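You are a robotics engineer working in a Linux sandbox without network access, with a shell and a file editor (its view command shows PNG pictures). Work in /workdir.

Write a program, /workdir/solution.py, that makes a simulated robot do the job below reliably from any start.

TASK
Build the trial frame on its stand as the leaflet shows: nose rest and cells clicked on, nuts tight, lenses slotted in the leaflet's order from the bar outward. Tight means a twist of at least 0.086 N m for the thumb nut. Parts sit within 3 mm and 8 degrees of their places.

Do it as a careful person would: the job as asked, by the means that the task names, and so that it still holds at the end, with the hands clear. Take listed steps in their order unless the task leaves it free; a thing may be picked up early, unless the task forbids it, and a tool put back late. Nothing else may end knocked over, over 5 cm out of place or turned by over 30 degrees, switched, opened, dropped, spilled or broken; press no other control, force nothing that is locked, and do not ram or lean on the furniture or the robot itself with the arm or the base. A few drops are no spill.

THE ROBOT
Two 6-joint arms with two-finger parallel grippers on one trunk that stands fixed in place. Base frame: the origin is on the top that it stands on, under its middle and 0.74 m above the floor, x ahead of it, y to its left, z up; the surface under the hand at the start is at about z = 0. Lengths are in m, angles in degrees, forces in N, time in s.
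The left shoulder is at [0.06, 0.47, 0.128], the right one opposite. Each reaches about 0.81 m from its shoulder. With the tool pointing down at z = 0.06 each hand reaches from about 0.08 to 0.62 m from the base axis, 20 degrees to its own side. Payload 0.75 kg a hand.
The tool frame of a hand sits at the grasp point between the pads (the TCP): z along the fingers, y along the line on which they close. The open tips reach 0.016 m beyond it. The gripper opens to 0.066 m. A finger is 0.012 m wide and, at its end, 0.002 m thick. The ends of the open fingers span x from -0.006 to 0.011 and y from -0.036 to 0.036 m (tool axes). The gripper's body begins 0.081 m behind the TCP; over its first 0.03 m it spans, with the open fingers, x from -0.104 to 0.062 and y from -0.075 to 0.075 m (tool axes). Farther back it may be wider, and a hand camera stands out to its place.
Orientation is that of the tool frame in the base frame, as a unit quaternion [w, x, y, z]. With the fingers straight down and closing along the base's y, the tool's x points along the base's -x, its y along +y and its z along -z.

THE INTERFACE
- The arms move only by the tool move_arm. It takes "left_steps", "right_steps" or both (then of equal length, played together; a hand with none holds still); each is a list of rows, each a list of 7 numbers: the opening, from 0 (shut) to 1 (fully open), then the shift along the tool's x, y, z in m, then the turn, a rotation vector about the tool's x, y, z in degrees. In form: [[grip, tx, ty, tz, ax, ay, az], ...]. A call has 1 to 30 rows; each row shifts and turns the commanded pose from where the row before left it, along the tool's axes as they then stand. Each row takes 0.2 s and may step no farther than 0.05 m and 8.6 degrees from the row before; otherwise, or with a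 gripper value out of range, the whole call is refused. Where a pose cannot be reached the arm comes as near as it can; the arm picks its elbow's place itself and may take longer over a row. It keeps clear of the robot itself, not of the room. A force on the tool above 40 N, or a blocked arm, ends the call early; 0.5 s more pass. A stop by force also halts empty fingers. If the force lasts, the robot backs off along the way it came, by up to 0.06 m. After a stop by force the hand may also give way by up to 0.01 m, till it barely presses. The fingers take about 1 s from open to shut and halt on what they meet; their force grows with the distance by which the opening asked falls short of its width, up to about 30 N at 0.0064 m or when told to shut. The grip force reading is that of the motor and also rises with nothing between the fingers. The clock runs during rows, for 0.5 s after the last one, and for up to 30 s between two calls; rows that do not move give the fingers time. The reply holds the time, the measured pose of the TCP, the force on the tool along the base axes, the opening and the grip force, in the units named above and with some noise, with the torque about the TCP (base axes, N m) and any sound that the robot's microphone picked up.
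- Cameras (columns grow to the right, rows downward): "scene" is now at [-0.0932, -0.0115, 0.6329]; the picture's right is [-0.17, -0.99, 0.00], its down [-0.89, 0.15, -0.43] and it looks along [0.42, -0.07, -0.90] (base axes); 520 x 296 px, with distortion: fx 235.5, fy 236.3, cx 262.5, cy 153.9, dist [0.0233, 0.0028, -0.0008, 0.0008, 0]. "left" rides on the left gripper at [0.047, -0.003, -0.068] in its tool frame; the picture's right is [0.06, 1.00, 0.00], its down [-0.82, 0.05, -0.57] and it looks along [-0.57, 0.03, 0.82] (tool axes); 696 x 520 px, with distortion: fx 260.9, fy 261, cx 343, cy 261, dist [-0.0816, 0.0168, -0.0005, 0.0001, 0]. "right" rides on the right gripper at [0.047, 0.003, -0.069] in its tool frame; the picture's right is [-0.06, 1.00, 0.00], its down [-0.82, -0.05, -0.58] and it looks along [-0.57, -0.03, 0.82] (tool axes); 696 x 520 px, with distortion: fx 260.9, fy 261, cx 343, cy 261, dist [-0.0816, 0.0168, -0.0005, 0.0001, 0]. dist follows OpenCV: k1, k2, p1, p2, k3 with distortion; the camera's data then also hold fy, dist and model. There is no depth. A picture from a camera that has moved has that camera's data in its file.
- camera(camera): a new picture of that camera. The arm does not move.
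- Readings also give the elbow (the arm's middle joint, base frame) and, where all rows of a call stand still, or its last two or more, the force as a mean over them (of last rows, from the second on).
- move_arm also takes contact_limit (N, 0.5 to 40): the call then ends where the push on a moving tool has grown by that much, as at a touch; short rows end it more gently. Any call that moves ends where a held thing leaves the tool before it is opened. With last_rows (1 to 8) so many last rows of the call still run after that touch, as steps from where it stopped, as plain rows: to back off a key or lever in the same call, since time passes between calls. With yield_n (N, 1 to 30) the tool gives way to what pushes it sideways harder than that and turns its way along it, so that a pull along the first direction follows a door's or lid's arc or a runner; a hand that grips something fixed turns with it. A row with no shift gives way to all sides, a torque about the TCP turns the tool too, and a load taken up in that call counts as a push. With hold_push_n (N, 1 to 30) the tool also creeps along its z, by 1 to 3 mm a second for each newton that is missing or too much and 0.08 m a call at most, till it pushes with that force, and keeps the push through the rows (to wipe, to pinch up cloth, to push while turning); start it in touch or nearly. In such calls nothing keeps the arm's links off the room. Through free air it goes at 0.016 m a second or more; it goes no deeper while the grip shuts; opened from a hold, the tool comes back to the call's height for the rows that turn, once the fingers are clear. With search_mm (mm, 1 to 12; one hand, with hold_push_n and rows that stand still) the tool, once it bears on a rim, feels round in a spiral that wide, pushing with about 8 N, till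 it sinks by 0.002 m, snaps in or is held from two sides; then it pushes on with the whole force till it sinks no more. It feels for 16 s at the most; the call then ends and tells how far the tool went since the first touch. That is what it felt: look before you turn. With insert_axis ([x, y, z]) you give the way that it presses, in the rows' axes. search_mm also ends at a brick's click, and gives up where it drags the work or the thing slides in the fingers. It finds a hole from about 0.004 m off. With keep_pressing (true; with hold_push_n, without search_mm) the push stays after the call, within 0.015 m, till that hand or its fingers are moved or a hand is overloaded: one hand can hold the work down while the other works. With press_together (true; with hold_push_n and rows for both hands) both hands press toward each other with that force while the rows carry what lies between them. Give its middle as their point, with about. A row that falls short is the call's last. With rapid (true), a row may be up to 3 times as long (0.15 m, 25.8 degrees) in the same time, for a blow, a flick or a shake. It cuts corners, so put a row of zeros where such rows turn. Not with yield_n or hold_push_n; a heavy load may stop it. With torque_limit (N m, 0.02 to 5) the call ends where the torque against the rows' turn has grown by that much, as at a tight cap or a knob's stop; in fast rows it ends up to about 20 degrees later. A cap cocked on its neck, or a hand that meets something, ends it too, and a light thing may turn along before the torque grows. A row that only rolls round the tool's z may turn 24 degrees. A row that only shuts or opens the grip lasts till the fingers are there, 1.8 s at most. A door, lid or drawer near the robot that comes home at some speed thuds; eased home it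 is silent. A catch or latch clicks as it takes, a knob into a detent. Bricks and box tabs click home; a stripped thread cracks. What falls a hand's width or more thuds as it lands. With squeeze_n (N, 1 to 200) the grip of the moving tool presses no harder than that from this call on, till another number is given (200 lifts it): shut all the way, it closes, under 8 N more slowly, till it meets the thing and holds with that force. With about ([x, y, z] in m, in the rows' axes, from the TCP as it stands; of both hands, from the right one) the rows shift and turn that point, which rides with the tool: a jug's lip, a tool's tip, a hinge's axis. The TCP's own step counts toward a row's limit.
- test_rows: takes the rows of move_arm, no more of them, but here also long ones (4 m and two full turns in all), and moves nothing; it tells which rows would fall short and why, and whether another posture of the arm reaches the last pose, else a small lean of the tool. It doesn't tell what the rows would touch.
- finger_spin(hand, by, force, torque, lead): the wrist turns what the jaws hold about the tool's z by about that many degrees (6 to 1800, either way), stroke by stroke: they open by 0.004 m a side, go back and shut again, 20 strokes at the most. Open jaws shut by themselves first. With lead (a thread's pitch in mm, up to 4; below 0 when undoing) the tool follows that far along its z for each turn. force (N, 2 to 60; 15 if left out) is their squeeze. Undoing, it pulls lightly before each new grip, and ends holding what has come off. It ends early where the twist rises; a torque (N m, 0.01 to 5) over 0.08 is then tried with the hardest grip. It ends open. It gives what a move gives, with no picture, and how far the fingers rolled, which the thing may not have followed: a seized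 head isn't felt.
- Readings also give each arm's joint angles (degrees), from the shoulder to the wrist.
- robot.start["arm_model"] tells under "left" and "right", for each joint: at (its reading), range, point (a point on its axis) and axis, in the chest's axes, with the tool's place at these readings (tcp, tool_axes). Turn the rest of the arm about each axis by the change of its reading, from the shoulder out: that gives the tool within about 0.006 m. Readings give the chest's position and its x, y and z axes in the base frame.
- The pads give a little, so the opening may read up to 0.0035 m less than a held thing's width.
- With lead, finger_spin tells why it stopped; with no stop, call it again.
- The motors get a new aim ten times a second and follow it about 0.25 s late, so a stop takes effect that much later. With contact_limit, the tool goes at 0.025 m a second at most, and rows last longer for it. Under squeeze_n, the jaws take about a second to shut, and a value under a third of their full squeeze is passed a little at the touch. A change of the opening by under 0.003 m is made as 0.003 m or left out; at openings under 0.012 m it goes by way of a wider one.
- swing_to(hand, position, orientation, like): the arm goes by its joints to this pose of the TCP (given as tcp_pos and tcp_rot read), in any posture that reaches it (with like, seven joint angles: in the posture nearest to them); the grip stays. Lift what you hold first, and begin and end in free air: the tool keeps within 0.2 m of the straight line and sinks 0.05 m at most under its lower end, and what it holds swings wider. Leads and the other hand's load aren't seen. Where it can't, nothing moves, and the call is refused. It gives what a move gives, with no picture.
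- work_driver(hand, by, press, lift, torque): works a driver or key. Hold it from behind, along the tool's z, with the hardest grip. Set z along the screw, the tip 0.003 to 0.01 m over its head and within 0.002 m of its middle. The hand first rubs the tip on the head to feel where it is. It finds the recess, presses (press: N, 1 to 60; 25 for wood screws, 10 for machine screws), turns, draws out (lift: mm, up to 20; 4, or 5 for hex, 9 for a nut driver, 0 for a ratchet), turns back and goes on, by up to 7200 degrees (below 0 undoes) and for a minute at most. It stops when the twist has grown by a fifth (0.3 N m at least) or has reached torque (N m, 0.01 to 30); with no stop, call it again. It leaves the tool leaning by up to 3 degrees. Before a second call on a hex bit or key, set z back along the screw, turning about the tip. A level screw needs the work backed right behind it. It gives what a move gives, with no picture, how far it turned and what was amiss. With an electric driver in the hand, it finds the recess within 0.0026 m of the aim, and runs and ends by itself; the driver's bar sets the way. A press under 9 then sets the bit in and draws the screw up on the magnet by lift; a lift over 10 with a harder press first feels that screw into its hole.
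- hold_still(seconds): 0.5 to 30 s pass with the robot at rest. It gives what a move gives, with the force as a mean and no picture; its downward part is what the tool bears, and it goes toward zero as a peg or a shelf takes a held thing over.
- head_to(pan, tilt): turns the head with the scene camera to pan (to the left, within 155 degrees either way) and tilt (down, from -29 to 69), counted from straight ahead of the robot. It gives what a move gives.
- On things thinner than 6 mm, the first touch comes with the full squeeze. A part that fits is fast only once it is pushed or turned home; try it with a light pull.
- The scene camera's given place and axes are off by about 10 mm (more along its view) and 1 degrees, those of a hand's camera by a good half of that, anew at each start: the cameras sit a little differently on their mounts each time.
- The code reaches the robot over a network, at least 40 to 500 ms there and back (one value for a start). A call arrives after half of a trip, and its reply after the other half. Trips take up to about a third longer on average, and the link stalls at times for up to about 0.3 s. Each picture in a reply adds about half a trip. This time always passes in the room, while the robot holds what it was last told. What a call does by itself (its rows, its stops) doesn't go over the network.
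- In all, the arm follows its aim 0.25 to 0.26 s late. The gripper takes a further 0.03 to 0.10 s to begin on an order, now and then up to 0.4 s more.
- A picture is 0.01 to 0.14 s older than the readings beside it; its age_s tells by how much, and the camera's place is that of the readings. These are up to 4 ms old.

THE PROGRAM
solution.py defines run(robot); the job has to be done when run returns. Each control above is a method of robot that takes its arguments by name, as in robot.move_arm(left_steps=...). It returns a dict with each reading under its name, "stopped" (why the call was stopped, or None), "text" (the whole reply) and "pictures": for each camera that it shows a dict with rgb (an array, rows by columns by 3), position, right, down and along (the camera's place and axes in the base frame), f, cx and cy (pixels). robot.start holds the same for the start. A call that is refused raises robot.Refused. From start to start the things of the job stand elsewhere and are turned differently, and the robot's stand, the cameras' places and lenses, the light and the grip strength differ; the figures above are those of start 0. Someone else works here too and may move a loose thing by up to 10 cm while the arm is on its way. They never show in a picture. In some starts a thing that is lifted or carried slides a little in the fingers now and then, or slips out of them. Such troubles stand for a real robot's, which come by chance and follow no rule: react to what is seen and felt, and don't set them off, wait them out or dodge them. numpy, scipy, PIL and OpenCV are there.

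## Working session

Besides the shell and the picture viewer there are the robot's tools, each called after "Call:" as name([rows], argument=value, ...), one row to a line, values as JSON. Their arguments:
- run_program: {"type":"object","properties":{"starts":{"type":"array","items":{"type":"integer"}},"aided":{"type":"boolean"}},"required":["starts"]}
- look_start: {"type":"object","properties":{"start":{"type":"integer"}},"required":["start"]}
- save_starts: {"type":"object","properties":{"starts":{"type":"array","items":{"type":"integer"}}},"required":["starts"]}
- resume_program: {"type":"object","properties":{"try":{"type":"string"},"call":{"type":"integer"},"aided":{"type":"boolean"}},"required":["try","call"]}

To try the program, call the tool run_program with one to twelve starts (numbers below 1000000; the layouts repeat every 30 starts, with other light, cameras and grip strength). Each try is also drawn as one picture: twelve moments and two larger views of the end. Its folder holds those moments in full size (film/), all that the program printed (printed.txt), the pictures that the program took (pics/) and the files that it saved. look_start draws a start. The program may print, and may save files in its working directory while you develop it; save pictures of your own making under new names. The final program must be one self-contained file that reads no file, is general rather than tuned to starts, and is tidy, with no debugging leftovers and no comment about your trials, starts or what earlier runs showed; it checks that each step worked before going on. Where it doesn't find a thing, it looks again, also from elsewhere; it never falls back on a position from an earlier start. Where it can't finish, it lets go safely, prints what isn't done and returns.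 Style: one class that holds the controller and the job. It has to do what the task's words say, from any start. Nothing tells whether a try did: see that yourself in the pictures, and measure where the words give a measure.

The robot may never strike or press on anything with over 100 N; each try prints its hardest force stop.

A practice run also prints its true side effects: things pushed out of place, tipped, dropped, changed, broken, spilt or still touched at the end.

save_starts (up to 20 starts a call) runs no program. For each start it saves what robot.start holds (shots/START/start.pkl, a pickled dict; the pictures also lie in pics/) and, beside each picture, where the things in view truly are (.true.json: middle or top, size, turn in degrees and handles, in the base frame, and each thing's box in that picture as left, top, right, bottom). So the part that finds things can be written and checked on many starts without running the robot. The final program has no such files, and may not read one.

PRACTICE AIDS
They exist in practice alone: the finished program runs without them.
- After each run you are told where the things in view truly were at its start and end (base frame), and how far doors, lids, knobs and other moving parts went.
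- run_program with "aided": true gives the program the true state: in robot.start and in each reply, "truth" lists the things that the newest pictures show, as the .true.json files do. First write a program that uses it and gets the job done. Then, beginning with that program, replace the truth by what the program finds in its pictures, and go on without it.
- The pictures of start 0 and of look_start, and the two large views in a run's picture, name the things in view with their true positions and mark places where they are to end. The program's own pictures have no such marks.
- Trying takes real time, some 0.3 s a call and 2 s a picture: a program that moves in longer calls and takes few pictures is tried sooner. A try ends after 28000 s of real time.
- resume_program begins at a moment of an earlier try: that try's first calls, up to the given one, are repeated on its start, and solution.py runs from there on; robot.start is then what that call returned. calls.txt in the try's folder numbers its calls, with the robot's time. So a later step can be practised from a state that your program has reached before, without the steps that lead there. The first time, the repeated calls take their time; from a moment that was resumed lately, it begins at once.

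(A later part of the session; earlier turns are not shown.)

```bash
cd /workdir && cat src/f_control.py src/g_look.py
```

```text
class Setback(Exception):
    """A step did not go as planned."""


class FrameBuilder:
    """Builds the trial frame with two arms and their hand cameras."""

    def __init__(self, robot):
        self.robot = robot
        self.cov = np.zeros((0, 0))
        self.things, self.leaflet = [], pose((455, 0, 0))
        self.heard, self.trouble, self.touched = '', 'none', False
        self.arms = [self.add_arm(hand) for hand in SIDE]
        self.take_readings(robot.start)
        self.stand, self.parts_board, self.lens_board = self.plates = [self.add_thing(name, name) for name in PLATES]
        self.parts = self.add_parts()

    # -- What is known: one filter over the arms' errors and the poses of all things -------------

    def add_unknowns(self, spread):
        count = len(self.cov)
        self.cov = np.pad(self.cov, (0, len(spread)))
        self.cov[count:, count:] = np.diag(np.square(spread))
        return slice(count, count + len(spread))

    def add_arm(self, hand):
        picture = self.robot.start['pictures'][hand]
        tool = tool_reading(self.robot.start, hand)
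        mount = inv(tool) @ camera_reading(picture)
        arm = Node(name=hand, kind='arm', state='free', parent=None, errors=EXACT.copy(), load=None, grip=1.0,
                   at=self.add_unknowns(ERROR_SPREAD), q=joints_for(hand, tool), aim=None, sure=False,
                   way=np.zeros(6), bias=np.zeros((2, 6)), mount=mount, white=grey_level(picture['rgb']),
                   examined=False)
        arm.camera = Node(name=hand + ' camera', kind='camera', parent=arm, local=mount,
                          at=self.add_unknowns((5, 4, 7, 0.4, 0.4, 0.4)))
        return arm

    def add_thing(self, name, model, base=None, goal=None):
        thing = Node(name=name, model=model, kind='lens' if model.endswith(' lens') else model, base=base, goal=goal,
                     shape=SHAPES[model], parent=None, local=None, at=self.add_unknowns(np.zeros(6)), state='unseen',
                     examined=False, fitted=False, done=False, askew=model.endswith(' lens'),
                     last_seen=None, blanks=[], failed=[], nut=None, run=0,
                     steps=0, misses=0, pushes=0, reviews=0, impasses=0)
        self.things.append(thing)
        return thing

    def other(self, arm):
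        return self.arms[arm is self.arms[0]]

    def riders(self, node):
        """All things that go along with a node."""
        return [rider for thing in self.things if thing.parent is node for rider in (thing, *self.riders(thing))]

    def place_of(self, node):
        """The pose in the room of an arm's tool, a camera or a thing."""
        if node is None:
            return np.eye(4)
        if node.kind == 'arm':
            return links(node.name, node.q, node.errors)[-1]
        return self.place_of(node.parent) @ node.local

    def motion_of(self, node):
        """How a node moves in the room with each of the filter's unknowns."""
        out = np.zeros((6, len(self.cov)))
        while node is not None:
            out[:, node.at] = (error_jacobian(node.name, node.q, node.errors) if node.kind == 'arm'
                               else adjoint(self.place_of(node)))
            node = node.parent
        return out

    def relative_motion(self, thing, node):
        """The same for a thing as seen from a node, along the thing's own axes."""
        return adjoint(inv(self.place_of(thing))) @ (self.motion_of(thing) - self.motion_of(node))

    def put(self, thing, parent, place, state):
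        """Forget where a thing was and take it to be about there."""
        thing.parent, thing.local, thing.state = parent, inv(self.place_of(parent)) @ place, state
        self.cov[thing.at] = self.cov[:, thing.at] = 0

    def doubt(self, thing, spread, place):
        """Covariance for spreads about a thing's middle, along the tool's axes, its seat's or the room's."""
        axes = thing.local if thing.state == 'held' else np.eye(4) if thing.state == 'placed' else place
        shares = np.r_[1, 1, 1, STAUNCH.get((thing.kind, thing.state), (1, 1, 1))]
        return scatter(pose(thing.shape.middle, axes[:3, :3].T), shares * spread)

    def loosen(self, thing, spread):
        self.cov[thing.at, thing.at] += self.doubt(thing, spread, self.place_of(thing))

    def fuse(self, thing, camera, fit, floor, gate):
        """Update the filter with a fitted pose, unless that is too far from what the filter expects."""
        wanted = inv(self.place_of(camera)) @ fit.place

        def miss():
            return twist(inv(self.place_of(thing)) @ self.place_of(camera) @ wanted)

        jacobian = self.relative_motion(thing, camera)
        spread = self.cov @ jacobian.T
        prior = jacobian @ spread + 1e-6 * np.eye(6)
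        blunt = np.linalg.inv(np.eye(6) + fit.information @ floor)
        information = blunt @ fit.information
        gain = np.linalg.inv(np.eye(6) + information @ prior)
        shift = prior @ gain @ (information @ miss() + blunt @ fit.pull)
        left_over = miss() - shift
        fit.surprise = shift @ np.linalg.solve(prior, shift) + left_over @ information @ left_over
        if fit.surprise > gate:
            return False
        for _ in range(2):
            step = spread @ np.linalg.solve(prior, miss() - left_over)
            for arm in self.arms:
                arm.errors = arm.errors + step[arm.at]
            for node in [arm.camera for arm in self.arms] + self.things:
                if node.local is not None:
                    node.local = stepped(node.local, step[node.at])
        self.cov = self.cov - spread @ gain @ information @ spread.T
        self.cov = (self.cov + self.cov.T) / 2
        return True

    def set_joints(self, arm, q):
        """Take new joint readings; the tool's own small error fades as the posture changes."""
        kept = math.exp(-np.linalg.norm(q - arm.q) / 60)
        tool = np.arange(arm.at.stop - 6, arm.at.stop)
        arm.q, arm.errors = q, np.r_[arm.errors[:-6], arm.errors[-6:] * kept]
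        self.cov[tool] *= kept
        self.cov[:, tool] *= kept
        self.cov[tool, tool] += (1 - kept ** 2 + 0.002) * ERROR_SPREAD[-6:] ** 2

    def take_readings(self, reply):
        for arm in self.arms:
            self.set_joints(arm, joint_reading(reply, arm.name))
            arm.opening = reply[arm.name + '_opening'] * 1000
            arm.force, arm.torque = (np.array(reply[arm.name + key]) for key in ('_ft_force', '_torque'))
        self.heard += reply.get('text', '')
        return reply

    # -- Moving ----------------------------------------------------------------------------------

    def call(self, control, **arguments):
        try:
            return self.take_readings(getattr(self.robot, control)(**arguments))
        except self.robot.Refused as refusal:
            raise Setback(f'{control} was refused: {refusal}') from refusal

    def lead(self, arm, q):
        """The aim that brings the joints to q."""
        return q + drag(q, arm.way) + arm.bias[(arm.way > 0) * 1, range(6)]

    def posture(self, arm, tool):
        """The joints for a pose of the tool. To reach farther, the hand leans about its fingertips or its load."""
        pivot = carry(tool @ arm.load.local, arm.load.shape.middle) if arm.load else carry(tool, BITE)
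        for lean in np.arange(0, 30, 0.5):
            q = joints_for(arm.name, leaning(arm.name, tool, pivot, lean), arm.errors)
            if q[2] >= LOWEST[2] and q[4] <= HIGHEST[4]:
                break
        return np.clip(q, LOWEST, HIGHEST)

    def anchor(self, arm):
        """Set the commanded pose anew, which rows can only change but not tell."""
        aim = self.lead(arm, self.posture(arm, self.place_of(arm)))
        tool = links(arm.name, aim)[-1]
        x, y, z, w = Rotation.from_matrix(tool[:3, :3]).as_quat()
        self.call('swing_to', hand=arm.name, position=(tool[:3, 3] / 1000).tolist(), orientation=[w, x, y, z],
                  like=np.insert(aim, 2, 0).tolist())
        arm.aim, arm.sure = aim, True

    def send(self, arm, aims, **options):
        """Play joint aims as rows; gives the reason if the arm was stopped."""
        frames = [links(arm.name, arm.aim)[-1]]
        for aim in aims:
            start, end = frames[-1], links(arm.name, aim)[-1]
            step = gap(end, start)
            count = 1 + int(max(np.linalg.norm(step[:3]) / 49, np.linalg.norm(step[3:]) / 8.5))
            frames += [between(start, end, (k + 1) / count) for k in range(count)]
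        for first in range(0, len(frames) - 1, 30):
            part = frames[first:first + 31]
            rows = [[arm.grip, *(twist(inv(a) @ b) / (1000, 1000, 1000, 1, 1, 1)).tolist()]
                    for a, b in zip(part, part[1:])]
            reply = self.call('move_arm', **{arm.name + '_steps': rows}, **options)
            if reply['stopped']:
                arm.aim, arm.sure = arm.q, False
                return reply['stopped']
        arm.aim = aims[-1]
        return None

    def move(self, arm, path, pace=32.0, learn=True, **options):
        """Take the joints along a path, at most pace millimetres a row, easing in and out."""
        path = np.array([arm.q, *path])
        tools = [links(arm.name, q)[-1] for q in path]
        steps = np.array([gap(b, a) for a, b in zip(tools, tools[1:])])
        cost = np.max([np.linalg.norm(steps[:, :3], axis=1), np.linalg.norm(steps[:, 3:], axis=1) * 4.2,
                       np.abs(np.diff(path, axis=0)).max(1) * 3], 0)
        done = np.r_[0, np.cumsum(cost + 1e-6)]
        count = int(done[-1] / pace + min(2.9, 1 + done[-1] / 8))
        speed = np.minimum(1, np.minimum(np.arange(1, count + 1) / 2, np.arange(count, 0, -1) / 4))
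        marks = np.cumsum(speed) / speed.sum() * done[-1]
        aims, last, stride = [], arm.q, np.zeros(6)
        for q in np.array([np.interp(marks, done, joint) for joint in path.T]).T:
            way = np.where(np.abs(q - last) > 0.02, np.sign(q - last), arm.way)
            stride = np.where(way == arm.way, stride, 0) + np.abs(q - last)
            arm.way, last = way, q
            aims.append(self.lead(arm, q))
        stopped = self.send(arm, aims, **options)
        arm.wanted, arm.trim = path[-1], np.zeros(6)
        if learn and not stopped:
            miss = (arm.aim - self.lead(arm, arm.q)) * (stride > 0.6)
            if np.abs(miss).max() > 1.2:
                arm.sure = False
            else:
                forward = (arm.way > 0) * 1
                arm.bias[forward, range(6)] += 0.3 * miss
                arm.bias[1 - forward, range(6)] += 0.15 * miss
        arm.offset = arm.bias[(arm.way > 0) * 1, range(6)]
        return stopped

    def inch(self, arm, tool, key, along):
        """One short stage of an approach along a direction; gives the reason if the arm was stopped.

        It makes up for what the last stage missed at a key point of the tool.
        """
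        def joints(place):
            return self.posture(arm, place @ pose(-key))

        here, last, goal = (place @ pose(key) for place in (
            self.place_of(arm), links(arm.name, arm.wanted, arm.errors)[-1], tool))
        shift, turn = np.split(gap(last, here), 2)
        miss = np.r_[shift - 0.7 * along * (shift @ along), along * (turn @ along)]
        arm.trim = arm.trim + 0.5 * miss
        arm.way = np.clip((joints(nudge(here, miss + gap(goal, last))) - arm.q) / 0.08, -1, 1)
        start, end = joints(nudge(last, arm.trim)), joints(nudge(goal, arm.trim))
        arm.wanted = joints(goal)
        return self.send(arm, [q + drag(q, arm.way) + arm.offset for q in ((start + 2 * end) / 3, end)])

    def roll(self, arm, *moves):
        """For each move (opening, angle): set the grip and then turn the hand about its own axis."""
        rows = []
        for opening, angle in moves:
            arm.grip, count = opening / 66, 1 + int(abs(angle) / 23.9)
            rows += [[arm.grip, 0, 0, 0, 0, 0, turn] for turn in [0] + [angle / count] * count]
            arm.aim = arm.aim - SIDE[arm.name] * angle * np.eye(6)[5]
        stopped = self.call('move_arm', **{arm.name + '_steps': rows})['stopped']
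        if stopped:
            arm.aim, arm.sure = arm.q, False
        self.check(arm, stopped)

    def relax(self, arm):
        """Take the push off a hand, so that it stays where it is when it lets go."""
        arm.way, arm.wanted, arm.trim = arm.way / 2, arm.q, np.zeros(6)
        self.send(arm, [arm.q + drag(arm.q, arm.way) + arm.offset])

    def set_grip(self, arm, opening):
        arm.grip = min(1.0, opening / 66)
        self.send(arm, [arm.aim])

    def line_to(self, arm, *tools):
        """The joint path that takes the tool straight from pose to pose."""
        path = []
        for start, end in zip((self.place_of(arm), *tools), tools):
            count = 1 + int(np.linalg.norm(gap(end, start) * (1, 1, 1, 2, 2, 2)) / 8)
            path += [self.posture(arm, between(start, end, (k + 1) / count)) for k in range(count)]
        return path

    def aside(self, arm, tool, points, along):
        """How far points that ride with the tool are beside their places, across a direction."""
        miss = carry(tool, points) - carry(self.place_of(arm), points)
        return miss - np.outer(miss @ along, along)

    # -- Looking ---------------------------------------------------------------------------------

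    def snap(self, arm, picture=None):
        """A new view through a hand's camera."""
        if picture is None:
            picture = self.robot.camera(camera=arm.name)['pictures'][arm.name]
        view = make_view(picture, arm.white)
        view.arm, view.pose = arm, self.place_of(arm.camera)
        own = [PALM.solids[0]] + [s for piece in FINGERS + [FINGER_ROOT] for s in both_fingers(piece, arm.opening)]
        mask_out(view, [carry(inv(arm.camera.local), solid) for solid in own])
        other = self.other(arm)
        frames = links(other.name, other.q, other.errors)
        view.hand = [(PALM, frames[6]), (FOREARM, frames[3])] + [
            (FINGER, frames[6] @ np.diag((1, side, 1, 1)) @ pose((0, other.opening / 2, 0))) for side in (1, -1)]
        return view

    def sight(self, view, thing, place):
        """A view with all that may hide a thing in it, if the thing is at that place."""
        back = inv(view.pose)
        middle = carry(back @ place, thing.shape.middle)
        others = []
        for shape, where in view.hand + [(t.shape, self.place_of(t)) for t in self.things
                                         if t is not thing and t.state != 'unseen']:
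            centre = carry(back @ where, shape.middle)
            along = np.clip(centre @ middle / (middle @ middle), 0, 1)
            if np.linalg.norm(centre - along * middle) < shape.radius + thing.shape.radius:
                others.append((shape, back @ where))
        return view, others

    def fit(self, view, thing, leeway=12, place=None, spread=np.zeros(6)):
        """Fit a thing in the newest view of a camera, near where the filter has it or near a place."""
        view.pose = self.place_of(view.arm.camera)
        place = self.place_of(thing) if place is None else place
        moves = adjoint(inv(place)) @ (self.motion_of(thing if thing.state != 'unseen' else None)
                                       - self.motion_of(view.arm.camera))
        cov = moves @ self.cov @ moves.T + self.doubt(thing, spread, place) + 1e-6 * np.eye(6)
        return align([self.sight(view, thing, place)], thing.shape, place, cov, leeway)

    def accept(self, view, thing, fit, gate=math.inf):
        """Take a fit into the filter, allowing for what is not exact in the shapes and the lens."""
        ray = thing.shape.middle - (inv(fit.place) @ view.pose)[:3, 3]
        far, size = np.linalg.norm(ray), thing.shape.radius
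        side = 0.1 + far / 1200
        turn = side / size / RAD
        floor = scatter(pose(thing.shape.middle, pointing(ray, (0.6, 0.7, 0.4))),
                        (side, side, side * max(1.5, far / size), 2 * turn, 2 * turn, turn))
        taken = self.fuse(thing, view.arm.camera, fit, floor, gate)
        view.pose = self.place_of(view.arm.camera)
        return taken

    def shift_to(self, view, thing, fit, spread):
        """A thing is found somewhere else than where it was."""
        self.put(thing, thing.parent, fit.prior, 'loose' if thing.state == 'unseen' else thing.state)
        self.loosen(thing, spread)
        self.accept(view, thing, fit)

    def calibrate(self, arm, picture=None):
        """Find how a camera sits on its hand from the look of the fingers."""
        view = self.snap(arm, picture)
        mask_out(view, [])
        arm.shape = make_shape({'dark': [s for piece in FINGERS for s in both_fingers(piece, arm.opening)]})
        if self.cov[arm.camera.at, arm.camera.at].trace() > 10:
            given, trials = arm.camera.local, []
            for shift in itertools.product((0, -7, 7), (0,), (0, -9, 9), (0,), (0,), (0,)):
                arm.camera.local = nudge(given, np.array(shift))
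                fit = self.fit(view, arm, 60)
                trials.append((fit.support, (inv(fit.place) @ view.pose)[:3, 3].tolist()))
            arm.camera.local = pose(max(trials)[1], given[:3, :3])
        fit = self.fit(view, arm, 6)
        if fit.support > 0.35:
            self.accept(view, arm, fit)
        return fit

    def in_view(self, view, thing):
        """The share of a thing that lies in the clear part of a view."""
        cloud = thing.shape.cloud[::1 + len(thing.shape.cloud) // 200]
        points = carry(inv(view.pose) @ self.place_of(thing), cloud)
        return np.mean(sample(view.clear, project(view, points)) * (points[:, 2] > 15))

    def plate_fit(self, view, plate):
        """The best fit of the stand or a board anywhere in a view, or None."""
        material, half = PLATES[plate.model]
        fits = [self.fit(view, plate, 12, spot @ turn_z(quarter), (15, 15, 0, 0, 0, 6))
                for spot in plate_spots(view, material, half, 2)
                for quarter in range(0, 360, 90 if half[0] == half[1] else 180)]
        best = max((f for f in fits if f.count > 300 and f.support > 0.5), key=upright_support, default=None)
        return best if best and upright_support(best) > 0.35 else None

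    def find_plates(self, view, wanted):
        """Search a view for plates, the plainest first; what stands on one is taken to have moved with it."""
        seen = []
        while True:
            fits = [(plate, self.plate_fit(view, plate)) for plate in wanted if plate not in seen]
            fits = [(plate, fit) for plate, fit in fits if fit]
            if not fits:
                return seen
            plate, fit = max(fits, key=lambda f: f[1].support * min(f[1].count, 450))
            if plate.state == 'unseen' or not self.accept(view, plate, fit, 30):
                self.shift_to(view, plate, fit, (60, 60, 0, 0, 0, 20))
            seen.append(plate)

    def track_plate(self, view, plate):
        """Follow a plate that may have been nudged, from a hand that may be a little off; tells whether it shows."""
        self.loosen(plate, (0.15, 0.15, 0, 0, 0, 0.05))
        near = self.fit(view, plate)
        far = self.fit(view, plate, spread=(3, 3, 2, 0.7, 0.7, 1)) if near.count > 200 else near
        plain = near.support > 0.45 + 15 / (near.count + 1) and near.count > 70 + near.reach ** 2
        if plain and near.support > far.support - 0.04 and self.accept(view, plate, near, 30):
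            return True
        if far is near or far.support < 0.45 + 30 / (far.count + 1):
            return False
        tool = np.arange(view.arm.at.stop - 6, view.arm.at.stop)
        self.cov[tool, tool] += 4 * ERROR_SPREAD[-6:] ** 2
        self.loosen(plate, (3, 3, 0, 0, 0, 1))
        return self.accept(view, plate, far, 40)

    def track_plates(self, view):
        """Follow the stand and the boards in a new view; gives those that it shows."""
        seen, missing = [], [plate for plate in self.plates if plate.state == 'unseen']
        for plate in sorted((p for p in self.plates if p not in missing), key=lambda p: -self.in_view(view, p)):
            share = self.in_view(view, plate)
            if share > 0.08 and self.track_plate(view, plate):
                seen.append(plate)
            elif share > 0.3:
                missing.append(plate)
        return seen + self.find_plates(view, missing)

    def fit_in(self, views, thing, place, spread):
        """Fit a thing in several views, whose poses are taken as they are."""
        return align([self.sight(view, thing, place) for view in views], thing.shape, place,
                     self.doubt(thing, spread, place))

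    def vacant(self, thing, place, leeway):
        """Whether a thing could be at a place without being inside another."""
        points, middle = carry(place, thing.shape.cloud[::3]), carry(place, thing.shape.middle)
        if any(np.linalg.norm(blank - middle[:2]) < 10 for blank in thing.blanks):
            return False
        for other in self.things:
            if other is not thing and other.state != 'unseen':
                back = inv(self.place_of(other))
                apart = np.linalg.norm(carry(back, middle) - other.shape.middle)
                twin = other.kind == thing.kind and apart < (6 if other.state == 'placed' else 13)
                if twin or depth_in(other.shape, carry(back, points)).max() > leeway:
                    return False
        return True

    def homes_of(self, thing):
        board, places = HOMES[thing.kind]
        board = next(plate for plate in self.plates if plate.name == board)
        return [self.place_of(board) @ place for place in places]

    def rests_of(self, thing):
        """The ways in which a thing may lie: on a level top, or astray on its holder."""
        astray = [pose(home[:3, 3] * EZ - thing.shape.middle * (1, 1, 0)) for home in HOMES[thing.kind][1][:1]]
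        return [resting_pose(thing.shape, unit(up)) for up in RESTS[thing.kind]] + astray

    def over(self, plate, points):
        return np.all(np.abs(carry(inv(self.place_of(plate)), points)[..., :2]) < PLATES[plate.name][1], -1)

    def floor_under(self, points):
        """The height of the bench or the plate under each of some points."""
        return PLATE_TOP * np.any([self.over(plate, points) for plate in self.plates], 0)

    def likeliest(self, thing, fits):
        """The best of some fits, or None. One that sinks into what it lies on is marked down."""
        def worth(fit):
            hull = carry(fit.place, thing.shape.hull)
            return merit(fit) - 0.16 * ramp((self.floor_under(hull) - hull[:, 2]).max(), 0.8, 2.8)

        return max(filter(None, fits), key=worth, default=None)

    def best_fit(self, views, thing, places, spread):
        fits = [self.fit_in(views, thing, place, spread) for place in places if self.vacant(thing, place, 4.5)]
        return self.likeliest(thing, [fit for fit in fits if fit.count > 30 and self.vacant(thing, fit.place, 3)])

    def sweep_for(self, views, thing, low, high):
        """The best fit of a thing that lies loose between two corners."""
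        edges = [edge_maps(view, [outline(view, t.shape, inv(view.pose) @ self.place_of(t), step=1.5)
                                  for t in self.things if t is not thing and t.state != 'unseen']) for view in views]
        places = sweep(views, edges, thing.shape, self.rests_of(thing), low, high, 24)
        return self.best_fit(views, thing, places, UNSURE)
```

```bash
cd /workdir && cat src/h_travel.py src/i_find.py
```

```text
    # -- Getting about ---------------------------------------------------------------------------

    def extent(self, arm):
        """Points that span a hand and its load, in the tool's frame."""
        back = inv(self.place_of(arm))
        return np.vstack([hand_hull(max(arm.opening, 66 * arm.grip))]
                         + [carry(back @ self.place_of(thing), thing.shape.hull) for thing in self.riders(arm)])

    def balls(self, arm, q):
        balls = arm_balls(arm.name, q, arm.errors)
        if arm.load:
            hull = arm.load.shape.hull
            points = carry(links(arm.name, q, arm.errors)[-1] @ arm.load.local, hull[::1 + len(hull) // 12])
            balls = np.vstack([balls, np.c_[points, np.full(len(points), 10)]])
        return balls

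    def room_gap(self, balls):
        """How far balls are from the leaflet and the head's mast."""
        local = carry(inv(self.leaflet @ turn_y(LEAFLET_LEAN)), balls[:, :3])
        nearest = np.clip(local, (0, -LEAFLET_HALF, 0), (150, LEAFLET_HALF, LEAFLET_HEIGHT))
        return min((np.linalg.norm(local - nearest, axis=1) - balls[:, 3]).min(), ball_gap(balls, MAST_BALLS))

    def hand_gap(self, arm, q, opening):
        """The same for an arm in a posture; where it is close, the hand's true shape counts."""
        balls = arm_balls(arm.name, q, arm.errors)
        free = self.room_gap(balls)
        if -25 < free < 15:
            cloud = carry(links(arm.name, q, arm.errors)[-1], hand_cloud(opening))
            balls = np.vstack([balls[:-len(HAND_BALLS)], np.c_[cloud, np.full(len(cloud), 8)]])
            free = max(free, min(15, self.room_gap(balls)))
        return free

    def rise(self, arm, q):
        """The joint path on which a hand goes straight up from q till it is above all that is on the bench."""
        tool = links(arm.name, q, arm.errors)[-1]
        need = CEILING - carry(tool, self.extent(arm))[:, 2].min()
        heights = np.linspace(0, need, 2 + int(need / 10))[1:] if need > 0 else []
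        return [q] + [self.posture(arm, lifted(tool, z)) for z in heights]

    def crossing(self, arm, start, end, tuck, swing):
        """A joint path that stays above the bench; on the way the arm is tucked in and swung out by some degrees."""
        path, extent = [], self.extent(arm)
        for share in np.linspace(0, 1, 2 + int((np.abs(end - start).max() + 2 * max(tuck, swing)) / 3)):
            along = ramp(share, 0.2, 0.8) if swing else share
            away = ramp(min(share, 1 - share), 0, 0.2) if swing else math.sin(math.pi * share)
            q = np.clip(start + along * (end - start) + away * np.array([-swing, -tuck, 0.7 * tuck, 0, 0, 0]), LOWEST, HIGHEST)
            while carry(links(arm.name, q, arm.errors)[-1], extent)[:, 2].min() < CEILING - 5 and q[1] > LOWEST[1]:
                q[1] -= 0.5
            path.append(q)
        return path

    def route(self, arm, q):
        """A path to q that is clear of the room and the other arm, or None."""
        up, down = self.rise(arm, arm.q), self.rise(arm, q)[::-1]
        other = self.balls(self.other(arm), self.other(arm).q)

        def gaps(path):
            return np.array([(self.room_gap(b), ball_gap(b, other)) for b in (self.balls(arm, p) for p in path)])

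        least = np.minimum((20, 25), gaps([up[-1], down[0]]).min(0) - 3)
        if gaps(down)[:, 1].min() < 15:
            return None
        for tuck, swing in (0, 0), (12, 0), (25, 0), (45, 0), (0, 15), (15, 15), (30, 30), (30, 60):
            across = self.crossing(arm, up[-1], down[0], tuck, swing)
            if np.all(gaps(across) > least):
                return up + across + down
        return None

    def check(self, arm, stopped):
        if stopped:
            raise Setback(f'the {arm.name} arm was stopped: {stopped}')

    def follow(self, arm, path, pace=32.0):
        self.check(arm, self.move(arm, path, pace))

    def get_free(self, arm):
        """If an arm's commanded pose is in doubt, take it up into free air and set that anew."""
        if not arm.sure:
            arm.aim = arm.q if arm.aim is None else arm.aim
            path = self.rise(arm, arm.q)
            if len(path) > 1:
                self.move(arm, path, 20, learn=False)
            with contextlib.suppress(Setback):
                self.anchor(arm)

    def travel(self, arm, q, beside=False):
        """Take an arm to a posture over the top of things; the other arm makes way if it has to."""
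        self.get_free(arm)
        other, path = self.other(arm), self.route(arm, q)
        crowded = path is None or ball_gap(self.balls(arm, q), self.balls(other, other.q)) < 90
        if crowded and not beside and np.abs(other.q - PARKED)[:5].max() > 5:
            self.park(other)
            path = self.route(arm, q)
        if path is None:
            raise Setback(f'the {arm.name} arm has no clear way')
        self.follow(arm, path)

    def park(self, arm):
        parked = np.r_[PARKED[:5], np.clip(arm.q[5], -90, 90)]
        self.get_free(arm)
        self.follow(arm, self.route(arm, parked) or self.rise(arm, arm.q) + [parked])

    def viewpoint(self, arm, target, distance, tilts=(0, 12, 24, 36), headings=range(-180, 180, 30), near=None):
        """The handiest posture from which an arm's camera sees a point, with a cost; None if there is none."""
        found, near = [], arm.q if near is None else near
        for tilt, heading in itertools.product(tilts, headings):
            axes = rot((0, 0, heading)) @ rot((0, 9 - tilt, 0)) @ DOWN
            tool, sight = pose(target - axes @ (distance * SIGHT + arm.mount[:3, 3]), axes), axes @ SIGHT
            too_low = max(0, CEILING - 15 - carry(tool, self.extent(arm))[:, 2].min())
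            q = joints_for(arm.name, pose(too_low * sight / sight[2]) @ tool, arm.errors)
            if slack(q) > 3:
                found.append((3 * abs(tilt - tilts[0]) + 0.3 * np.abs(q - near).sum(), tilt, heading, q))
        for cost, _, _, q in sorted(found):
            if self.room_gap(self.balls(arm, q)) > 20:
                return cost, q
        return None

    # -- Finding the parts -----------------------------------------------------------------------

    def pivoted(self, view, thing):
        """The best fit of a held part that has pivoted about the pinch or rolled over between the fingers."""
        pinch, place = self.place_of(thing.parent) @ pose(BITE), self.place_of(thing)
        roll = 90 * thing.local[:3, :3] @ lengthwise(thing.shape)
        turns = [angle * EY for angle in range(-80, 81, 20) if angle] + [roll, -roll]
        return max((self.fit(view, thing, 20, pinch @ pose(turn=turn) @ inv(pinch) @ place, LEEWAY['held'])
                    for turn in turns), key=merit)

    def track(self, view, thing):
        """Follow a part in a new view, where it was or near that; tells whether it shows."""
        spread = LEEWAY['edge on' if thing.kind == 'lens' and thing is view.arm.load else thing.state]
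        least = FAINT if thing.kind == 'nut' and thing is view.arm.load else PLAIN
        near = self.fit(view, thing)
        far = self.fit(view, thing, 20, spread=spread) if merit(near) < 0.7 else near
        best = max(merit(near), merit(far))
        if spread is LEEWAY['held'] and best < 0.45 and thing.kind != 'nut':
            turned = self.pivoted(view, thing)
            if merit(turned) > max(0.42, best + 0.12) and turned.count > 1.5 * thing.shape.radius:
                self.shift_to(view, thing, turned, spread)
                return True
        if merit(near) > max(least, best - 0.08) and self.accept(view, thing, near, 25):
            return True
        if merit(far) < least + 0.05 or far.count < 1.5 * thing.shape.radius:
            return False
        self.loosen(thing, spread)
        self.accept(view, thing, far)
        if thing.done:
            # A part that was on its seat is still there, unless the view plainly says otherwise.
            goal = self.goal_of(thing)
            firmness = np.linalg.inv(self.doubt(thing, SEATS[thing.kind].play, goal))
            self.fuse(thing, thing.base, SimpleNamespace(place=goal, information=firmness, pull=0 * firmness[0]), 0 * firmness, 25)
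            view.pose = self.place_of(view.arm.camera)
        return True

    def look(self, arm, *things):
        """Take a picture and follow in it the plates, the hand's load and some parts; view.seen tells which show."""
        view = self.snap(arm)
        view.seen = self.track_plates(view)
        for thing in dict.fromkeys((arm.load, *things)):
            if thing in self.parts and thing.state != 'unseen' and self.track(view, thing):
                view.seen.append(thing)
        return view

    def look_at(self, target, distance, things=(), arms=None, **angles):
        """Look at a point with the handiest empty hand; gives None where none can."""
        target, options = np.array(target, float), []
        for arm in arms or [arm for arm in self.arms if arm.load is None]:
            found = self.viewpoint(arm, target, distance, **angles)
            if found:
                options.append((found[0] - 0.3 * SIDE[arm.name] * target[1], arm.name, arm, found[1]))
        if not options:
            return None
        arm, q = min(options)[2:]
        if arm.load is None:
            arm.grip = 1.0
        self.travel(arm, q)
        return self.look(arm, *things)

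    def look_around(self, target, distance, count):
        """Views of a point from several sides."""
        views, anchors, headings = [], [], list(range(-180, 180, 30))
        while len(views) < count:
            view = self.look_at(target, distance, tilts=(24, 12, 36, 0), headings=headings)
            if view is None:
                break
            views.append(view)
            plate = next((thing for thing in view.seen if thing in self.plates), None)
            anchors.append((plate, inv(self.place_of(plate)) @ view.pose))
            tool = self.place_of(view.arm)
            headings = [h for h in headings if abs(wrap(h + 90 - yaw_of(tool[:, 1:]))) > 70]
        for view, (plate, local) in zip(views, anchors):
            view.pose = self.place_of(plate) @ local
        return views

    def lay(self, thing, place):
        """Take a part to lie loose at about a place, and to go along with the plate that it is on."""
        middle = carry(place, thing.shape.middle)
        self.put(thing, next((plate for plate in self.plates if self.over(plate, middle)), None), place, 'loose')
        self.loosen(thing, (1.5, 1.5, 0.7, 2, 2, 3))

    def lose(self, thing):
        """Note that a part is not where it was."""
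        if thing.state != 'unseen':
            thing.last_seen = carry(self.place_of(thing), thing.shape.middle)
            self.put(thing, None, self.place_of(thing), 'unseen')
        thing.examined = thing.done = False
        for arm in self.arms:
            if arm.load is thing:
                arm.load = None

    def search(self, things, middle, half):
        """Look over a square of the bench for parts: first on their holders or seats, then lying loose."""
        views = self.look_around((*middle, 15), 1.6 * half, 3)
        if not views:
            return
        places = [(thing, home) for thing in things for home in self.homes_of(thing)]
        places += [(thing, self.goal_of(thing)) for thing in things if thing.fitted and thing.base.state != 'unseen']
        fits = [(thing, self.best_fit(views, thing, [place], (1.5, 1.5, 0.5, 2, 3, 2))) for thing, place in places]
        for thing, fit in sorted((f for f in fits if f[1]), key=lambda f: -merit(f[1])):
            if thing.state == 'unseen' and merit(fit) > PLAIN + 0.05 and self.vacant(thing, fit.place, 3):
                self.take_place(thing, fit.place)
                thing.examined = not thing.fitted
        for thing in things:
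            if thing.state == 'unseen':
                fit = self.sweep_for(views, thing, middle - half, middle + half)
                if fit and merit(fit) > PLAIN:
                    self.lay(thing, fit.place)

    def goal_of(self, thing):
        """The pose in the room at which a part belongs. A side arm lies level, however the bar rolls in its pockets."""
        goal = self.place_of(thing.base) @ thing.goal
        if thing.kind == 'side arm':
            return pose(carry(goal, 8 * EZ) - 8 * EZ, self.place_of(self.stand)[:3, :3])
        return goal

    def misfit(self, thing, place):
        """By how much a part at a place is off its seat: the shift where it meets the seat, and its turn."""
        seat = SEATS[thing.kind]
        key = pose(seat.keys.mean(0))
        off = inv(self.goal_of(thing) @ key) @ place @ key
        return off[:3, 3], np.linalg.norm(rotvec(off) * seat.heed)

    def captive(self, thing, place):
        """Whether a part at a place is a side arm that a nut keeps on its stud."""
        return (thing.nut is not None and thing.nut.state == 'placed'
                and np.linalg.norm(gap(place, self.goal_of(thing))[:3]) < 4)

    def in_seat(self, thing, place):
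        """Whether a part at a place is on its seat, if not yet quite down."""
        if thing.base.state == 'unseen':
            return False
        (shift, turn), seat = self.misfit(thing, place), SEATS[thing.kind]
        return turn < 10 and np.linalg.norm(shift[:2]) < seat.stray and -4 < shift[2] < seat.entry - 2

    def take_place(self, thing, place):
        """Take a part to be where it has been seen."""
        if self.in_seat(thing, place) or self.captive(thing, place):
            self.put(thing, thing.base, place, 'placed')
            self.loosen(thing, SEATS[thing.kind].play)
        else:
            self.lay(thing, place)
        thing.examined = True
        thing.done = thing.state == 'placed' and (thing.done if thing.kind in FASTENED else self.seated(thing))

    def refit(self, views, thing):
        """Correct from some views where a part on its seat is, and before that what it sits on."""
        if thing.state == 'placed':
            self.refit(views, thing.base)
            fit = self.fit_in(views, thing, self.place_of(thing), SEATS[thing.kind].play)
            if merit(fit) > PLAIN:
                thing.local = inv(self.place_of(thing.parent)) @ fit.place

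    def seat_fit(self, views, thing):
        """The best fit of a part on or about its seat. One that was seen to sit well has the benefit of the doubt."""
        self.refit(views, thing.base)
        place, goal, middle = self.place_of(thing), self.goal_of(thing), pose(thing.shape.middle)
        starts = [place @ pose(shift) for shift in itertools.product((0,), (0, -7, 7), (0, 7))]
        starts += [place @ middle @ pose(turn=angle * lengthwise(thing.shape)) @ inv(middle) for angle in (-90, -45, 45, 90)]
        starts += [goal @ start for start in ASTRAY.get(thing.kind, ())]
        rolls, benefit = (range(-32, 33, 8), 0.2) if thing.kind == 'lens' else ((0,), 0.07)
        home = max((self.fit_in(views, thing, goal @ turn_y(roll), SEATS[thing.kind].play) for roll in rolls), key=merit)
        best = max((self.fit_in(views, thing, start, LEEWAY['placed']) for start in starts), key=merit)
        return home if merit(home) + benefit * (thing.done and self.seated(thing, home.place)) > merit(best) else best

    def lying_fit(self, views, thing):
        """The best fit of a loose part about where it was. If that is in doubt, each way to lie there is tried."""
        place, middle = self.place_of(thing), carry(self.place_of(thing), thing.shape.middle)[:2]
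        fits = [self.best_fit(views, thing, [place], UNSURE), self.sweep_for(views, thing, middle - 30, middle + 30)]
        fit = self.likeliest(thing, fits)
        if fit and (thing.kind == 'nut' or FAINT < merit(fit) < 0.46):
            middle = carry(fit.place, thing.shape.middle)
            foot = *middle[:2], self.floor_under(middle)
            places = [turn_z(yaw, foot) @ rest for rest in self.rests_of(thing) for yaw in range(0, 360, 24)]
            fit = self.likeliest(thing, [fit, self.best_fit(views, thing, places, UNSURE)])
        return fit

    def examine(self, thing):
        """Look closely at a part from several sides and settle how it lies."""
        middle = carry(self.place_of(thing), thing.shape.middle)
        views = self.look_around(middle, 110 + 1.3 * thing.shape.radius, 3)
        fit = views and (self.seat_fit if thing.state == 'placed' else self.lying_fit)(views, thing)
        # The more has gone wrong with a part, the plainer it has to show.
        least = PLAIN + 0.05 * min(3, thing.impasses + len(thing.failed))
        if fit and merit(fit) > (FAINT if thing.done and self.in_seat(thing, fit.place) else least):
            self.take_place(thing, fit.place)
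        else:
            self.lose(thing)
            thing.blanks.append(middle[:2])

    def find(self, thing):
        """Search for a part where it was last seen and then all over the bench."""
        spots = [(self.place_of(plate)[:2, 3], 170) for plate in self.plates]
        spots += [(np.array((x, y)), 150) for x in (150, 380) for y in (0, 240, -240)]
        near = self.homes_of(thing)[0][:2, 3] if thing.last_seen is None else thing.last_seen[:2]
        thing.blanks = []
        for middle, half in [(near, 130)] + sorted(spots, key=lambda spot: np.linalg.norm(spot[0] - near)):
            self.search([thing], middle, half)
            if thing.state != 'unseen' and not thing.examined:
                self.examine(thing)
            if thing.state != 'unseen':
                return
        raise Setback(f'the {thing.name} is nowhere to be seen')

    def survey(self):
        """Look over the bench from high up till the stand and both boards have shown."""
        for x, y in (310, -200), (310, 200), (310, 0), (220, -260), (220, 260), (400, -100), (400, 100), (180, 0):
            if all(plate.examined for plate in self.plates) and all(arm.examined for arm in self.arms):
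                return
            view = self.look_at((x, y, 0), 400, arms=[arm for arm in self.arms if not arm.examined], headings=(0,))
            if view:
                view.seen += self.find_plates(view, [p for p in self.plates if not p.examined and p not in view.seen])
                for node in view.seen + [view.arm] * bool(view.seen):
                    node.examined = True
        for plate in self.plates:
            if not plate.examined:
                raise Setback(f'the {plate.name} is nowhere to be seen')

    def get_bearings(self):
        """Calibrate the cameras, then find the stand, the boards, the leaflet and the parts."""
        for arm in self.arms:
            for attempt in range(3):
                if self.calibrate(arm, None if attempt else self.robot.start['pictures'][arm.name]).support > 0.4:
                    break
                self.anchor(arm)
                self.set_grip(arm, 40 - 20 * attempt)
        self.survey()
        for arm in self.arms:
            side = SIDE[arm.name]
            view = self.look_at((540, 60 * side, 100), 400, arms=[arm], tilts=(50,), headings=(-20 * side,))
            leaflet = view and leaflet_pose(view)
            if leaflet is not None:
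                self.leaflet = leaflet
                break
        for board, half in (self.parts_board, 180), (self.lens_board, 150):
            kept = [part for part in self.parts if HOMES[part.kind][0] == board.name]
            self.search(kept, self.place_of(board)[:2, 3], half)
```

```bash
cd /workdir && cat src/j_plan.py src/l_job.py src/m_run.py
```

```text
    # -- Planning how to hold a part -------------------------------------------------------------

    def obstacles(self, thing, middle):
        """Points on the other things near a spot."""
        aloft = [rider for arm in self.arms for rider in self.riders(arm)]
        points = np.vstack([carry(self.place_of(other), other.shape.cloud) for other in self.things
                            if other is not thing and other.state != 'unseen' and other not in aloft])
        return points[np.linalg.norm(points - middle, axis=1) < 260]

    def headroom(self, tool, opening):
        """How far a hand stays above the bench and the plates; the palm is given 6 mm more room."""
        hull = carry(tool, hand_hull(opening))
        return (hull[:, 2] - self.floor_under(hull) - 6 * (np.arange(len(hull)) < len(PALM.hull))).min()

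    def clearance(self, points, tool, narrow, wide):
        """How far a hand stays from some points and from what is under it while it opens from narrow to wide."""
        return min(self.headroom(tool, wide) + 1.2, hand_clearance(carry(inv(tool), points), narrow, wide))

    def posture_cost(self, arm, tools, opening):
        """What it costs to have the tool at some poses, nearness to the joints' limits and to the room counted."""
        postures = [joints_for(arm.name, tool, arm.errors) for tool in tools]
        leeway = min(map(slack, postures))
        if leeway < 0 or np.abs(postures[-1] - postures[0]).max() > 70:
            return math.inf
        free = self.hand_gap(arm, postures[0], opening)
        return math.inf if free < 0 else max(0, 12 - leeway) ** 2 / 5 + max(0, 25 - free) ** 2 / 12

    def way_down(self, arm, tool, width, points, rooms, height):
        """The cost of bringing a hand straight down to a pose and how wide to open it there; None if it cannot."""
        lean = angle_between(tool[:3, 2], -EZ)
        cost = math.inf if lean > 66 else self.posture_cost(arm, [tool, lifted(tool, height)], width + rooms[-1])
        ways = []
        for room in rooms if cost < math.inf else ():
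            wide, clear = min(66, width + room), math.inf
            for z in (0, 7, 16, 30, 50):
                clear = min(clear, self.clearance(points, lifted(tool, z), width, wide))
                if clear < 0.2:
                    break
            else:
                tight = 5 * max(0, 4 - clear) + 50 * max(0, 1.4 - clear) + (rooms[0] - room) / 2
                ways.append((cost + lean ** 2 / 100 + tight, wide))
            if clear > 2.5:
                break
        return min(ways, default=None)

    def ways_to_pick(self, thing):
        """For each hold (arm, grasp) with which a part can be picked up: its cost and that step."""
        place, ways = self.place_of(thing), {}
        points, own = self.obstacles(thing, place[:3, 3]), carry(place, thing.shape.cloud)
        for arm, grasp, turn in itertools.product(self.arms, grasps_of(thing.model, thing.kind), turns_of(thing.kind)):
            tool = place @ turn @ grasp.tool
            way = abs(tool[2, 1]) < 0.72 and self.way_down(arm, tool, grasp.width, points, (24, 14, 8), 12)
            if way and all(hand_clearance(carry(inv(lifted(tool, z)), own), way[1], way[1]) > 1 for z in (5, 12, 22)):
                cost = way[0] + grasp.cost + 40 * abs(tool[2, 1]) + 40 * thing.failed.count((arm, grasp))
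                if cost < ways.get((arm, grasp), (math.inf,))[0]:
                    ways[arm, grasp] = cost, functools.partial(self.pick, arm, thing, grasp, turn, way[1])
        return ways

    def way_to_fit(self, thing, points, hold):
        """The cost of fitting a part with a hold, and that step; None if it cannot be."""
        (arm, grasp), seat, ways = hold, SEATS[thing.kind], []
        for turn, drop in itertools.product(turns_of(thing.kind), range(seat.drop + 1)):
            tool = self.goal_of(thing) @ lifted(turn, drop) @ grasp.tool
            way = self.way_down(arm, tool, grasp.width, points, (14, 6), seat.entry - drop + 12)
            if way:
                ways.append((way[0] + 8 * drop, functools.partial(self.insert, arm, thing, lifted(turn, drop), way[1])))
        return min(ways, key=lambda way: way[0], default=None)

    def stance(self, thing, spot, key, opening, turns, upright):
        """The best arm and pose, in the frame of a part's seat, to put a point of an empty hand on a spot.

        The hand points down, but for one of the turns (heading, slant, cost) and the lean that its reach calls for.
        """
        seat = self.goal_of(thing) @ pose(self.height_of(thing) * EZ)
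        at = carry(seat, spot)
        points, ways = self.obstacles(thing, at), []
        for arm, lean, (heading, slant, cost) in itertools.product(self.arms, (0, 2, 4, 7, 10, 15, 22), turns):
            axes = rot(yaw_of(seat) * EZ) @ rot(slant * EX) @ rot(heading * EZ) @ DOWN
            tool = leaning(arm.name, pose(at, axes) @ pose(-key), at, lean)
            way = self.way_down(arm, tool, max(0, opening - 10), points, (min(10, opening),), 8)
            if way:
                cost += way[0] + upright * lean + np.abs(joints_for(arm.name, tool, arm.errors) - arm.q).sum() / 30
                ways.append((cost, len(ways), arm, inv(seat) @ tool))
        if not ways:
            raise Setback(f'no hand gets at the {thing.name}')
        return min(ways)[2:]

    def meeting(self, thing, giver, taker):
        """A pose of a part in free air at which two holds can have it at once, with its cost; None if there is none."""
        left, right = (dict((giver, taker))[arm].tool[:3, 2] for arm in self.arms)
        across = unit(right - left)
        ahead = unit(np.cross(across, 0.01 * giver[1].tool[:3, 0] - left - right))
        axes = np.c_[ahead, across, np.cross(ahead, across)]
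        found = []
        for roll, pitch, yaw in itertools.product((0, -20, 20, -40, 40), (0, -30, 30, -60, 60), (0, -30, 30)):
            place = pose(MEETING, rot((0, 0, yaw)) @ rot((roll, 0, 0)) @ rot((0, pitch, 0)) @ axes.T) @ pose(-thing.shape.middle)
            cost = (abs(roll) + abs(pitch) + abs(yaw)) / 10
            for arm, grasp in giver, taker:
                tools = [place @ grasp.tool @ pose((0, 0, -back)) for back in (0, STAND_OFF)]
                low = carry(tools[0], hand_hull(66))[:, 2].min() < CEILING
                cost += math.inf if low or cost == math.inf else self.posture_cost(arm, tools, 66)
            found.append((cost, len(found), place))
            if cost < 5:
                break
        cost, _, place = min(found)
        return None if cost == math.inf else (cost, place)

    def bare_spots(self, thing, aside=0):
        """Spots with nothing near in the middle of the bench, or some way to its left, the roomiest first."""
        middle = np.array([230, aside, 0])
        points = self.obstacles(thing, middle)[::9, :2]
        offsets = level_grid(np.arange(-80, 190, 15.0), np.arange(-150, 151, 15.0), 0).reshape(-1, 3)
        spots, needed = middle + offsets, thing.shape.radius + 15
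        room = np.linalg.norm(spots[:, None, :2] - points, axis=2).min(1, initial=200)
        room[(self.floor_under(spots) > 0) | (np.linalg.norm(offsets, axis=1) > 200)] = 0
        best = np.argsort(np.abs(offsets).sum(1) / 8 - np.minimum(room, needed + 45))
        return [spots[k] for k in best if room[k] >= min(0.9 * room.max(), needed)][:40:8]

    def over_bare_spot(self, arm):
        """Take a hand, with its fingers down and its load, over a bare spot of the bench."""
        for aside in 0, 120, 240:
            for spot in self.bare_spots(arm.load, aside * SIDE[arm.name]):
                if found := self.viewpoint(arm, spot, 150, tilts=(9,)):
                    self.travel(arm, found[1])
                    return
        raise Setback(f'there is no bare spot for the {arm.load.name}')

    def ways_to_pass(self, thing):
        """A function that gives the cost of going from one hold of a part to another, and that step."""
        spots = [(spot, self.obstacles(thing, spot)) for spot in self.bare_spots(thing)]

        @functools.cache
        def on_bench(arm, grasp, rest, spot, yaw):
            place = turn_z(yaw, spots[spot][0]) @ rests_for(thing.model, thing.kind, grasp)[rest]
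            way = self.way_down(arm, place @ grasp.tool, grasp.width, spots[spot][1], (14,), 12)
            return way[0] if way else math.inf, place

        def way_to_pass(giver, taker):
            apart = 0 if giver[0] is taker[0] else hands_apart(giver[1], taker[1])
            found = apart > 1.5 and self.meeting(thing, giver, taker)
            ways = []
            if found:
                cost = PASSING + found[0] + 1.5 * (8 - apart) ** 2 + 40 * thing.failed.count(taker)
                ways.append((cost, functools.partial(self.hand_over, thing, taker[1], found[1])))
            rests = set.intersection(*(set(rests_for(thing.model, thing.kind, grasp)) for _, grasp in (giver, taker)))
            for where in itertools.product(rests, range(len(spots)), range(0, 360, 30)):
                cost, place = on_bench(*giver, *where)
                if cost < math.inf and (cost := cost + on_bench(*taker, *where)[0]) < math.inf:
                    ways.append((PASSING + 15 + cost, functools.partial(self.lay_down, giver[0], thing, place)))
                    if cost < 60:
                        break
            return min(ways, key=lambda way: way[0], default=None)

        return way_to_pass

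    def plan(self, thing):
        """The first step of the cheapest way to get a part to its place, from hold to hold; None if there is none."""
        points = self.obstacles(thing, self.goal_of(thing)[:3, 3])
        if thing.state == 'held':
            hold = thing.parent, Node(tool=inv(thing.local), width=thing.width, cost=0)
            way = self.way_to_fit(thing, points, hold)
            if way:
                return way[1]
            starts = {hold: (0, None)}
        else:
            starts = self.ways_to_pick(thing)
        holds = list(itertools.product(self.arms, grasps_of(thing.model, thing.kind)))
        ends = {hold: way[0] for hold in holds if (way := self.way_to_fit(thing, points, hold))}
        way_to_pass, queue, reached, order = self.ways_to_pass(thing), [], set(), itertools.count()
        detour = 1.5 * PASSING + min(ends.values(), default=math.inf)

        def enqueue(cost, hold, step, giver=None):
            """With a giver, the cost of passing from that hold is still to be added."""
            guess = cost + PASSING * bool(giver) + min(ends.get(hold, math.inf), detour)
            heapq.heappush(queue, (guess, next(order), cost, hold, step, giver))

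        for hold, (cost, step) in starts.items():
            enqueue(cost, hold, step)
        while queue and ends:
            _, _, cost, hold, step, giver = heapq.heappop(queue)
            if hold in reached:
                continue
            if giver:
                if way := way_to_pass(giver, hold):
                    enqueue(cost + way[0], hold, step or way[1])
            elif ends.get(hold, math.inf) <= detour:
                return step
            else:
                reached.add(hold)
                for taker in holds:
                    enqueue(cost + taker[1].cost, taker, step, hold)
        return None

    # -- The job ---------------------------------------------------------------------------------

    def add_parts(self):
        """The parts in the leaflet's order, each with the thing that it goes on and its pose there."""
        sides = (-1, 'left'), (1, 'right')
        bar = self.add_thing('bar', 'bar', self.stand, pose((0, -30, 76)))
        self.add_thing('nose rest', 'nose rest', bar, pose())
        cells = {side: self.add_thing(word + ' cell', 'cell', bar, pose((32 * side, 0, 0))) for side, word in sides}
        arms = {side: self.add_thing(word + ' side arm', 'side arm', bar, pose((70 * side, 0, 0))) for side, word in sides}
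        for side, word in sides:
            arms[side].nut = self.add_thing(word + ' nut', 'nut', bar, pose((70 * side, 0, 3)))
        for slot, side in itertools.product(range(3), cells):
            name = LENS_ORDER[side][slot] + ' lens'
            self.add_thing(name, name, cells[side], pose((0, SLOTS[slot], -36.3)))
        return self.things[len(self.plates):]

    def recover(self):
        """After a setback: let go of what is not held properly, and get the hands up and free."""
        for arm in self.arms:
            if arm.load and arm.opening < arm.bite - min(3, arm.bite / 2):
                self.lose(arm.load)
            if arm.load is None and 66 * arm.grip < arm.opening - 0.5:
                self.set_grip(arm, arm.opening + 8)
            path = self.rise(arm, arm.q)
            if len(path) > 1:
                self.move(arm, path, 12, learn=False)

    def attempt(self, step, *arguments):
        """Do a step, and after a setback get the hands free again; tells whether the step went through."""
        self.heard = ''
        try:
            step(*arguments)
        except Setback as setback:
            self.trouble = str(setback)
            self.note('SETBACK', setback)
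            self.recover()
            return False
        return True

    def review_load(self, arm):
        """Have another look at a part that did not show in the hand, against the bare bench."""
        thing = arm.load
        thing.reviews += 1
        self.over_bare_spot(arm)
        thing.examined = thing.reviews < 4 and thing in self.look(arm).seen
        if not thing.examined:
            self.set_aside(arm)

    def make_way(self, thing):
        """There is no way to a part's place: put it down anew, look again, or take a loose neighbour away."""
        def apart(part):
            return -depth_in(part.shape, carry(inv(self.place_of(part)) @ self.place_of(thing), thing.shape.hull), 40).max()

        thing.examined, thing.impasses = False, thing.impasses + 1
        if thing.state == 'held':
            self.set_aside(thing.parent)
        elif thing.impasses > 1:
            loose = [part for part in self.parts if part is not thing and part.state == 'loose' and part.kind != 'lens']
            for part in sorted((part for part in loose if apart(part) < 40), key=apart):
                if not part.examined:
                    self.examine(part)
                if part.state == 'loose' and (ways := self.ways_to_pick(part)):
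                    min(ways.values(), key=lambda way: way[0])[1]()
                    break

    def advance(self, thing):
        """Do the next thing that a part needs."""
        holder = next((arm for arm in self.arms if arm.load and arm.load is not thing), None)
        if not all(plate.examined for plate in self.plates):
            self.survey()
        elif holder and (thing.examined or thing.state != 'placed'):
            self.set_aside(holder)
        elif thing.state == 'unseen':
            self.find(thing)
        elif thing.state == 'held' and not thing.examined:
            self.review_load(thing.parent)
        elif not thing.examined:
            self.examine(thing)
        elif thing.state != 'placed':
            (self.plan(thing) or functools.partial(self.make_way, thing))()
        elif thing.kind == 'nut' and thing.run > 30:
            self.spin(thing, min(thing.run, 1100), NUT_WIDTH - 2.5)
        elif thing.kind == 'nut':
            self.tighten(thing)
        elif thing.kind == 'bar' and thing.pushes < 5:
            self.reseat(thing)
        elif self.captive(thing, self.place_of(thing)):
            self.right_side_arm(thing)
        elif thing.kind == 'lens' or thing.pushes > (5 if self.seated(thing) else 1):
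            self.lay(thing, self.place_of(thing))
        else:
            self.push_home(thing)

    def undone(self):
        return [part for part in self.parts if not (part.done and part.examined)]

    def work(self):
        """Go on with the first part that is not done; tells whether all got done within a fair number of steps."""
        while self.undone():
            thing = self.undone()[0]
            thing.steps += 1
            if thing.steps + 3 * thing.impasses > MOST_STEPS:
                return False
            self.attempt(self.advance, thing)
        return True

    def check_frame(self):
        """Look over the finished frame from several sides; a part that does not show in its seat is to be examined."""
        views = self.look_around(carry(self.place_of(self.stand), (0, -25, 60)), 170, 3)
        for part in self.parts:
            fit = views and self.seat_fit(views, part)
            part.examined = bool(fit) and merit(fit) > FAINT and self.seated(part, fit.place)
            part.askew = part.kind == 'lens' and (not part.examined or abs(rotvec(inv(self.goal_of(part)) @ fit.place)[1]) > 12)
            self.note('final', part.name, part.examined, float(merit(fit)), fit.count, *self.misfit(part, fit.place), float(rotvec(inv(self.goal_of(part)) @ fit.place)[1]))

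    def finish(self):
        """Stand the lenses' tabs upright and check the frame, till all is well or that has been tried thrice."""
        for _ in range(3):
            for cell, slots in itertools.product(self.parts[2:4], ((0, 1), (1, 2))):
                if any(lens.askew for lens in self.riders(cell)):
                    self.attempt(self.straighten, cell, slots) or self.attempt(self.straighten, cell, slots)
            self.attempt(self.check_frame)
            if not self.undone() and not any(part.askew for part in self.parts) or not self.work():
                return

    def build(self):
        """The whole job. Whatever comes of it, the hands end empty and clear, and what is not done is told."""
        if any(self.attempt(self.get_bearings) for _ in range(3)) and self.work():
            self.finish()
        for arm in self.arms:
            for _ in range(2):
                if arm.load:
                    self.attempt(self.set_aside, arm)
        for arm in self.arms:
            self.attempt(self.park, arm)
        if self.undone():
            print('Not done:', ', '.join(part.name for part in self.undone()) + '. Last trouble:', self.trouble)


def run(robot):
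    FrameBuilder(robot).build()
```

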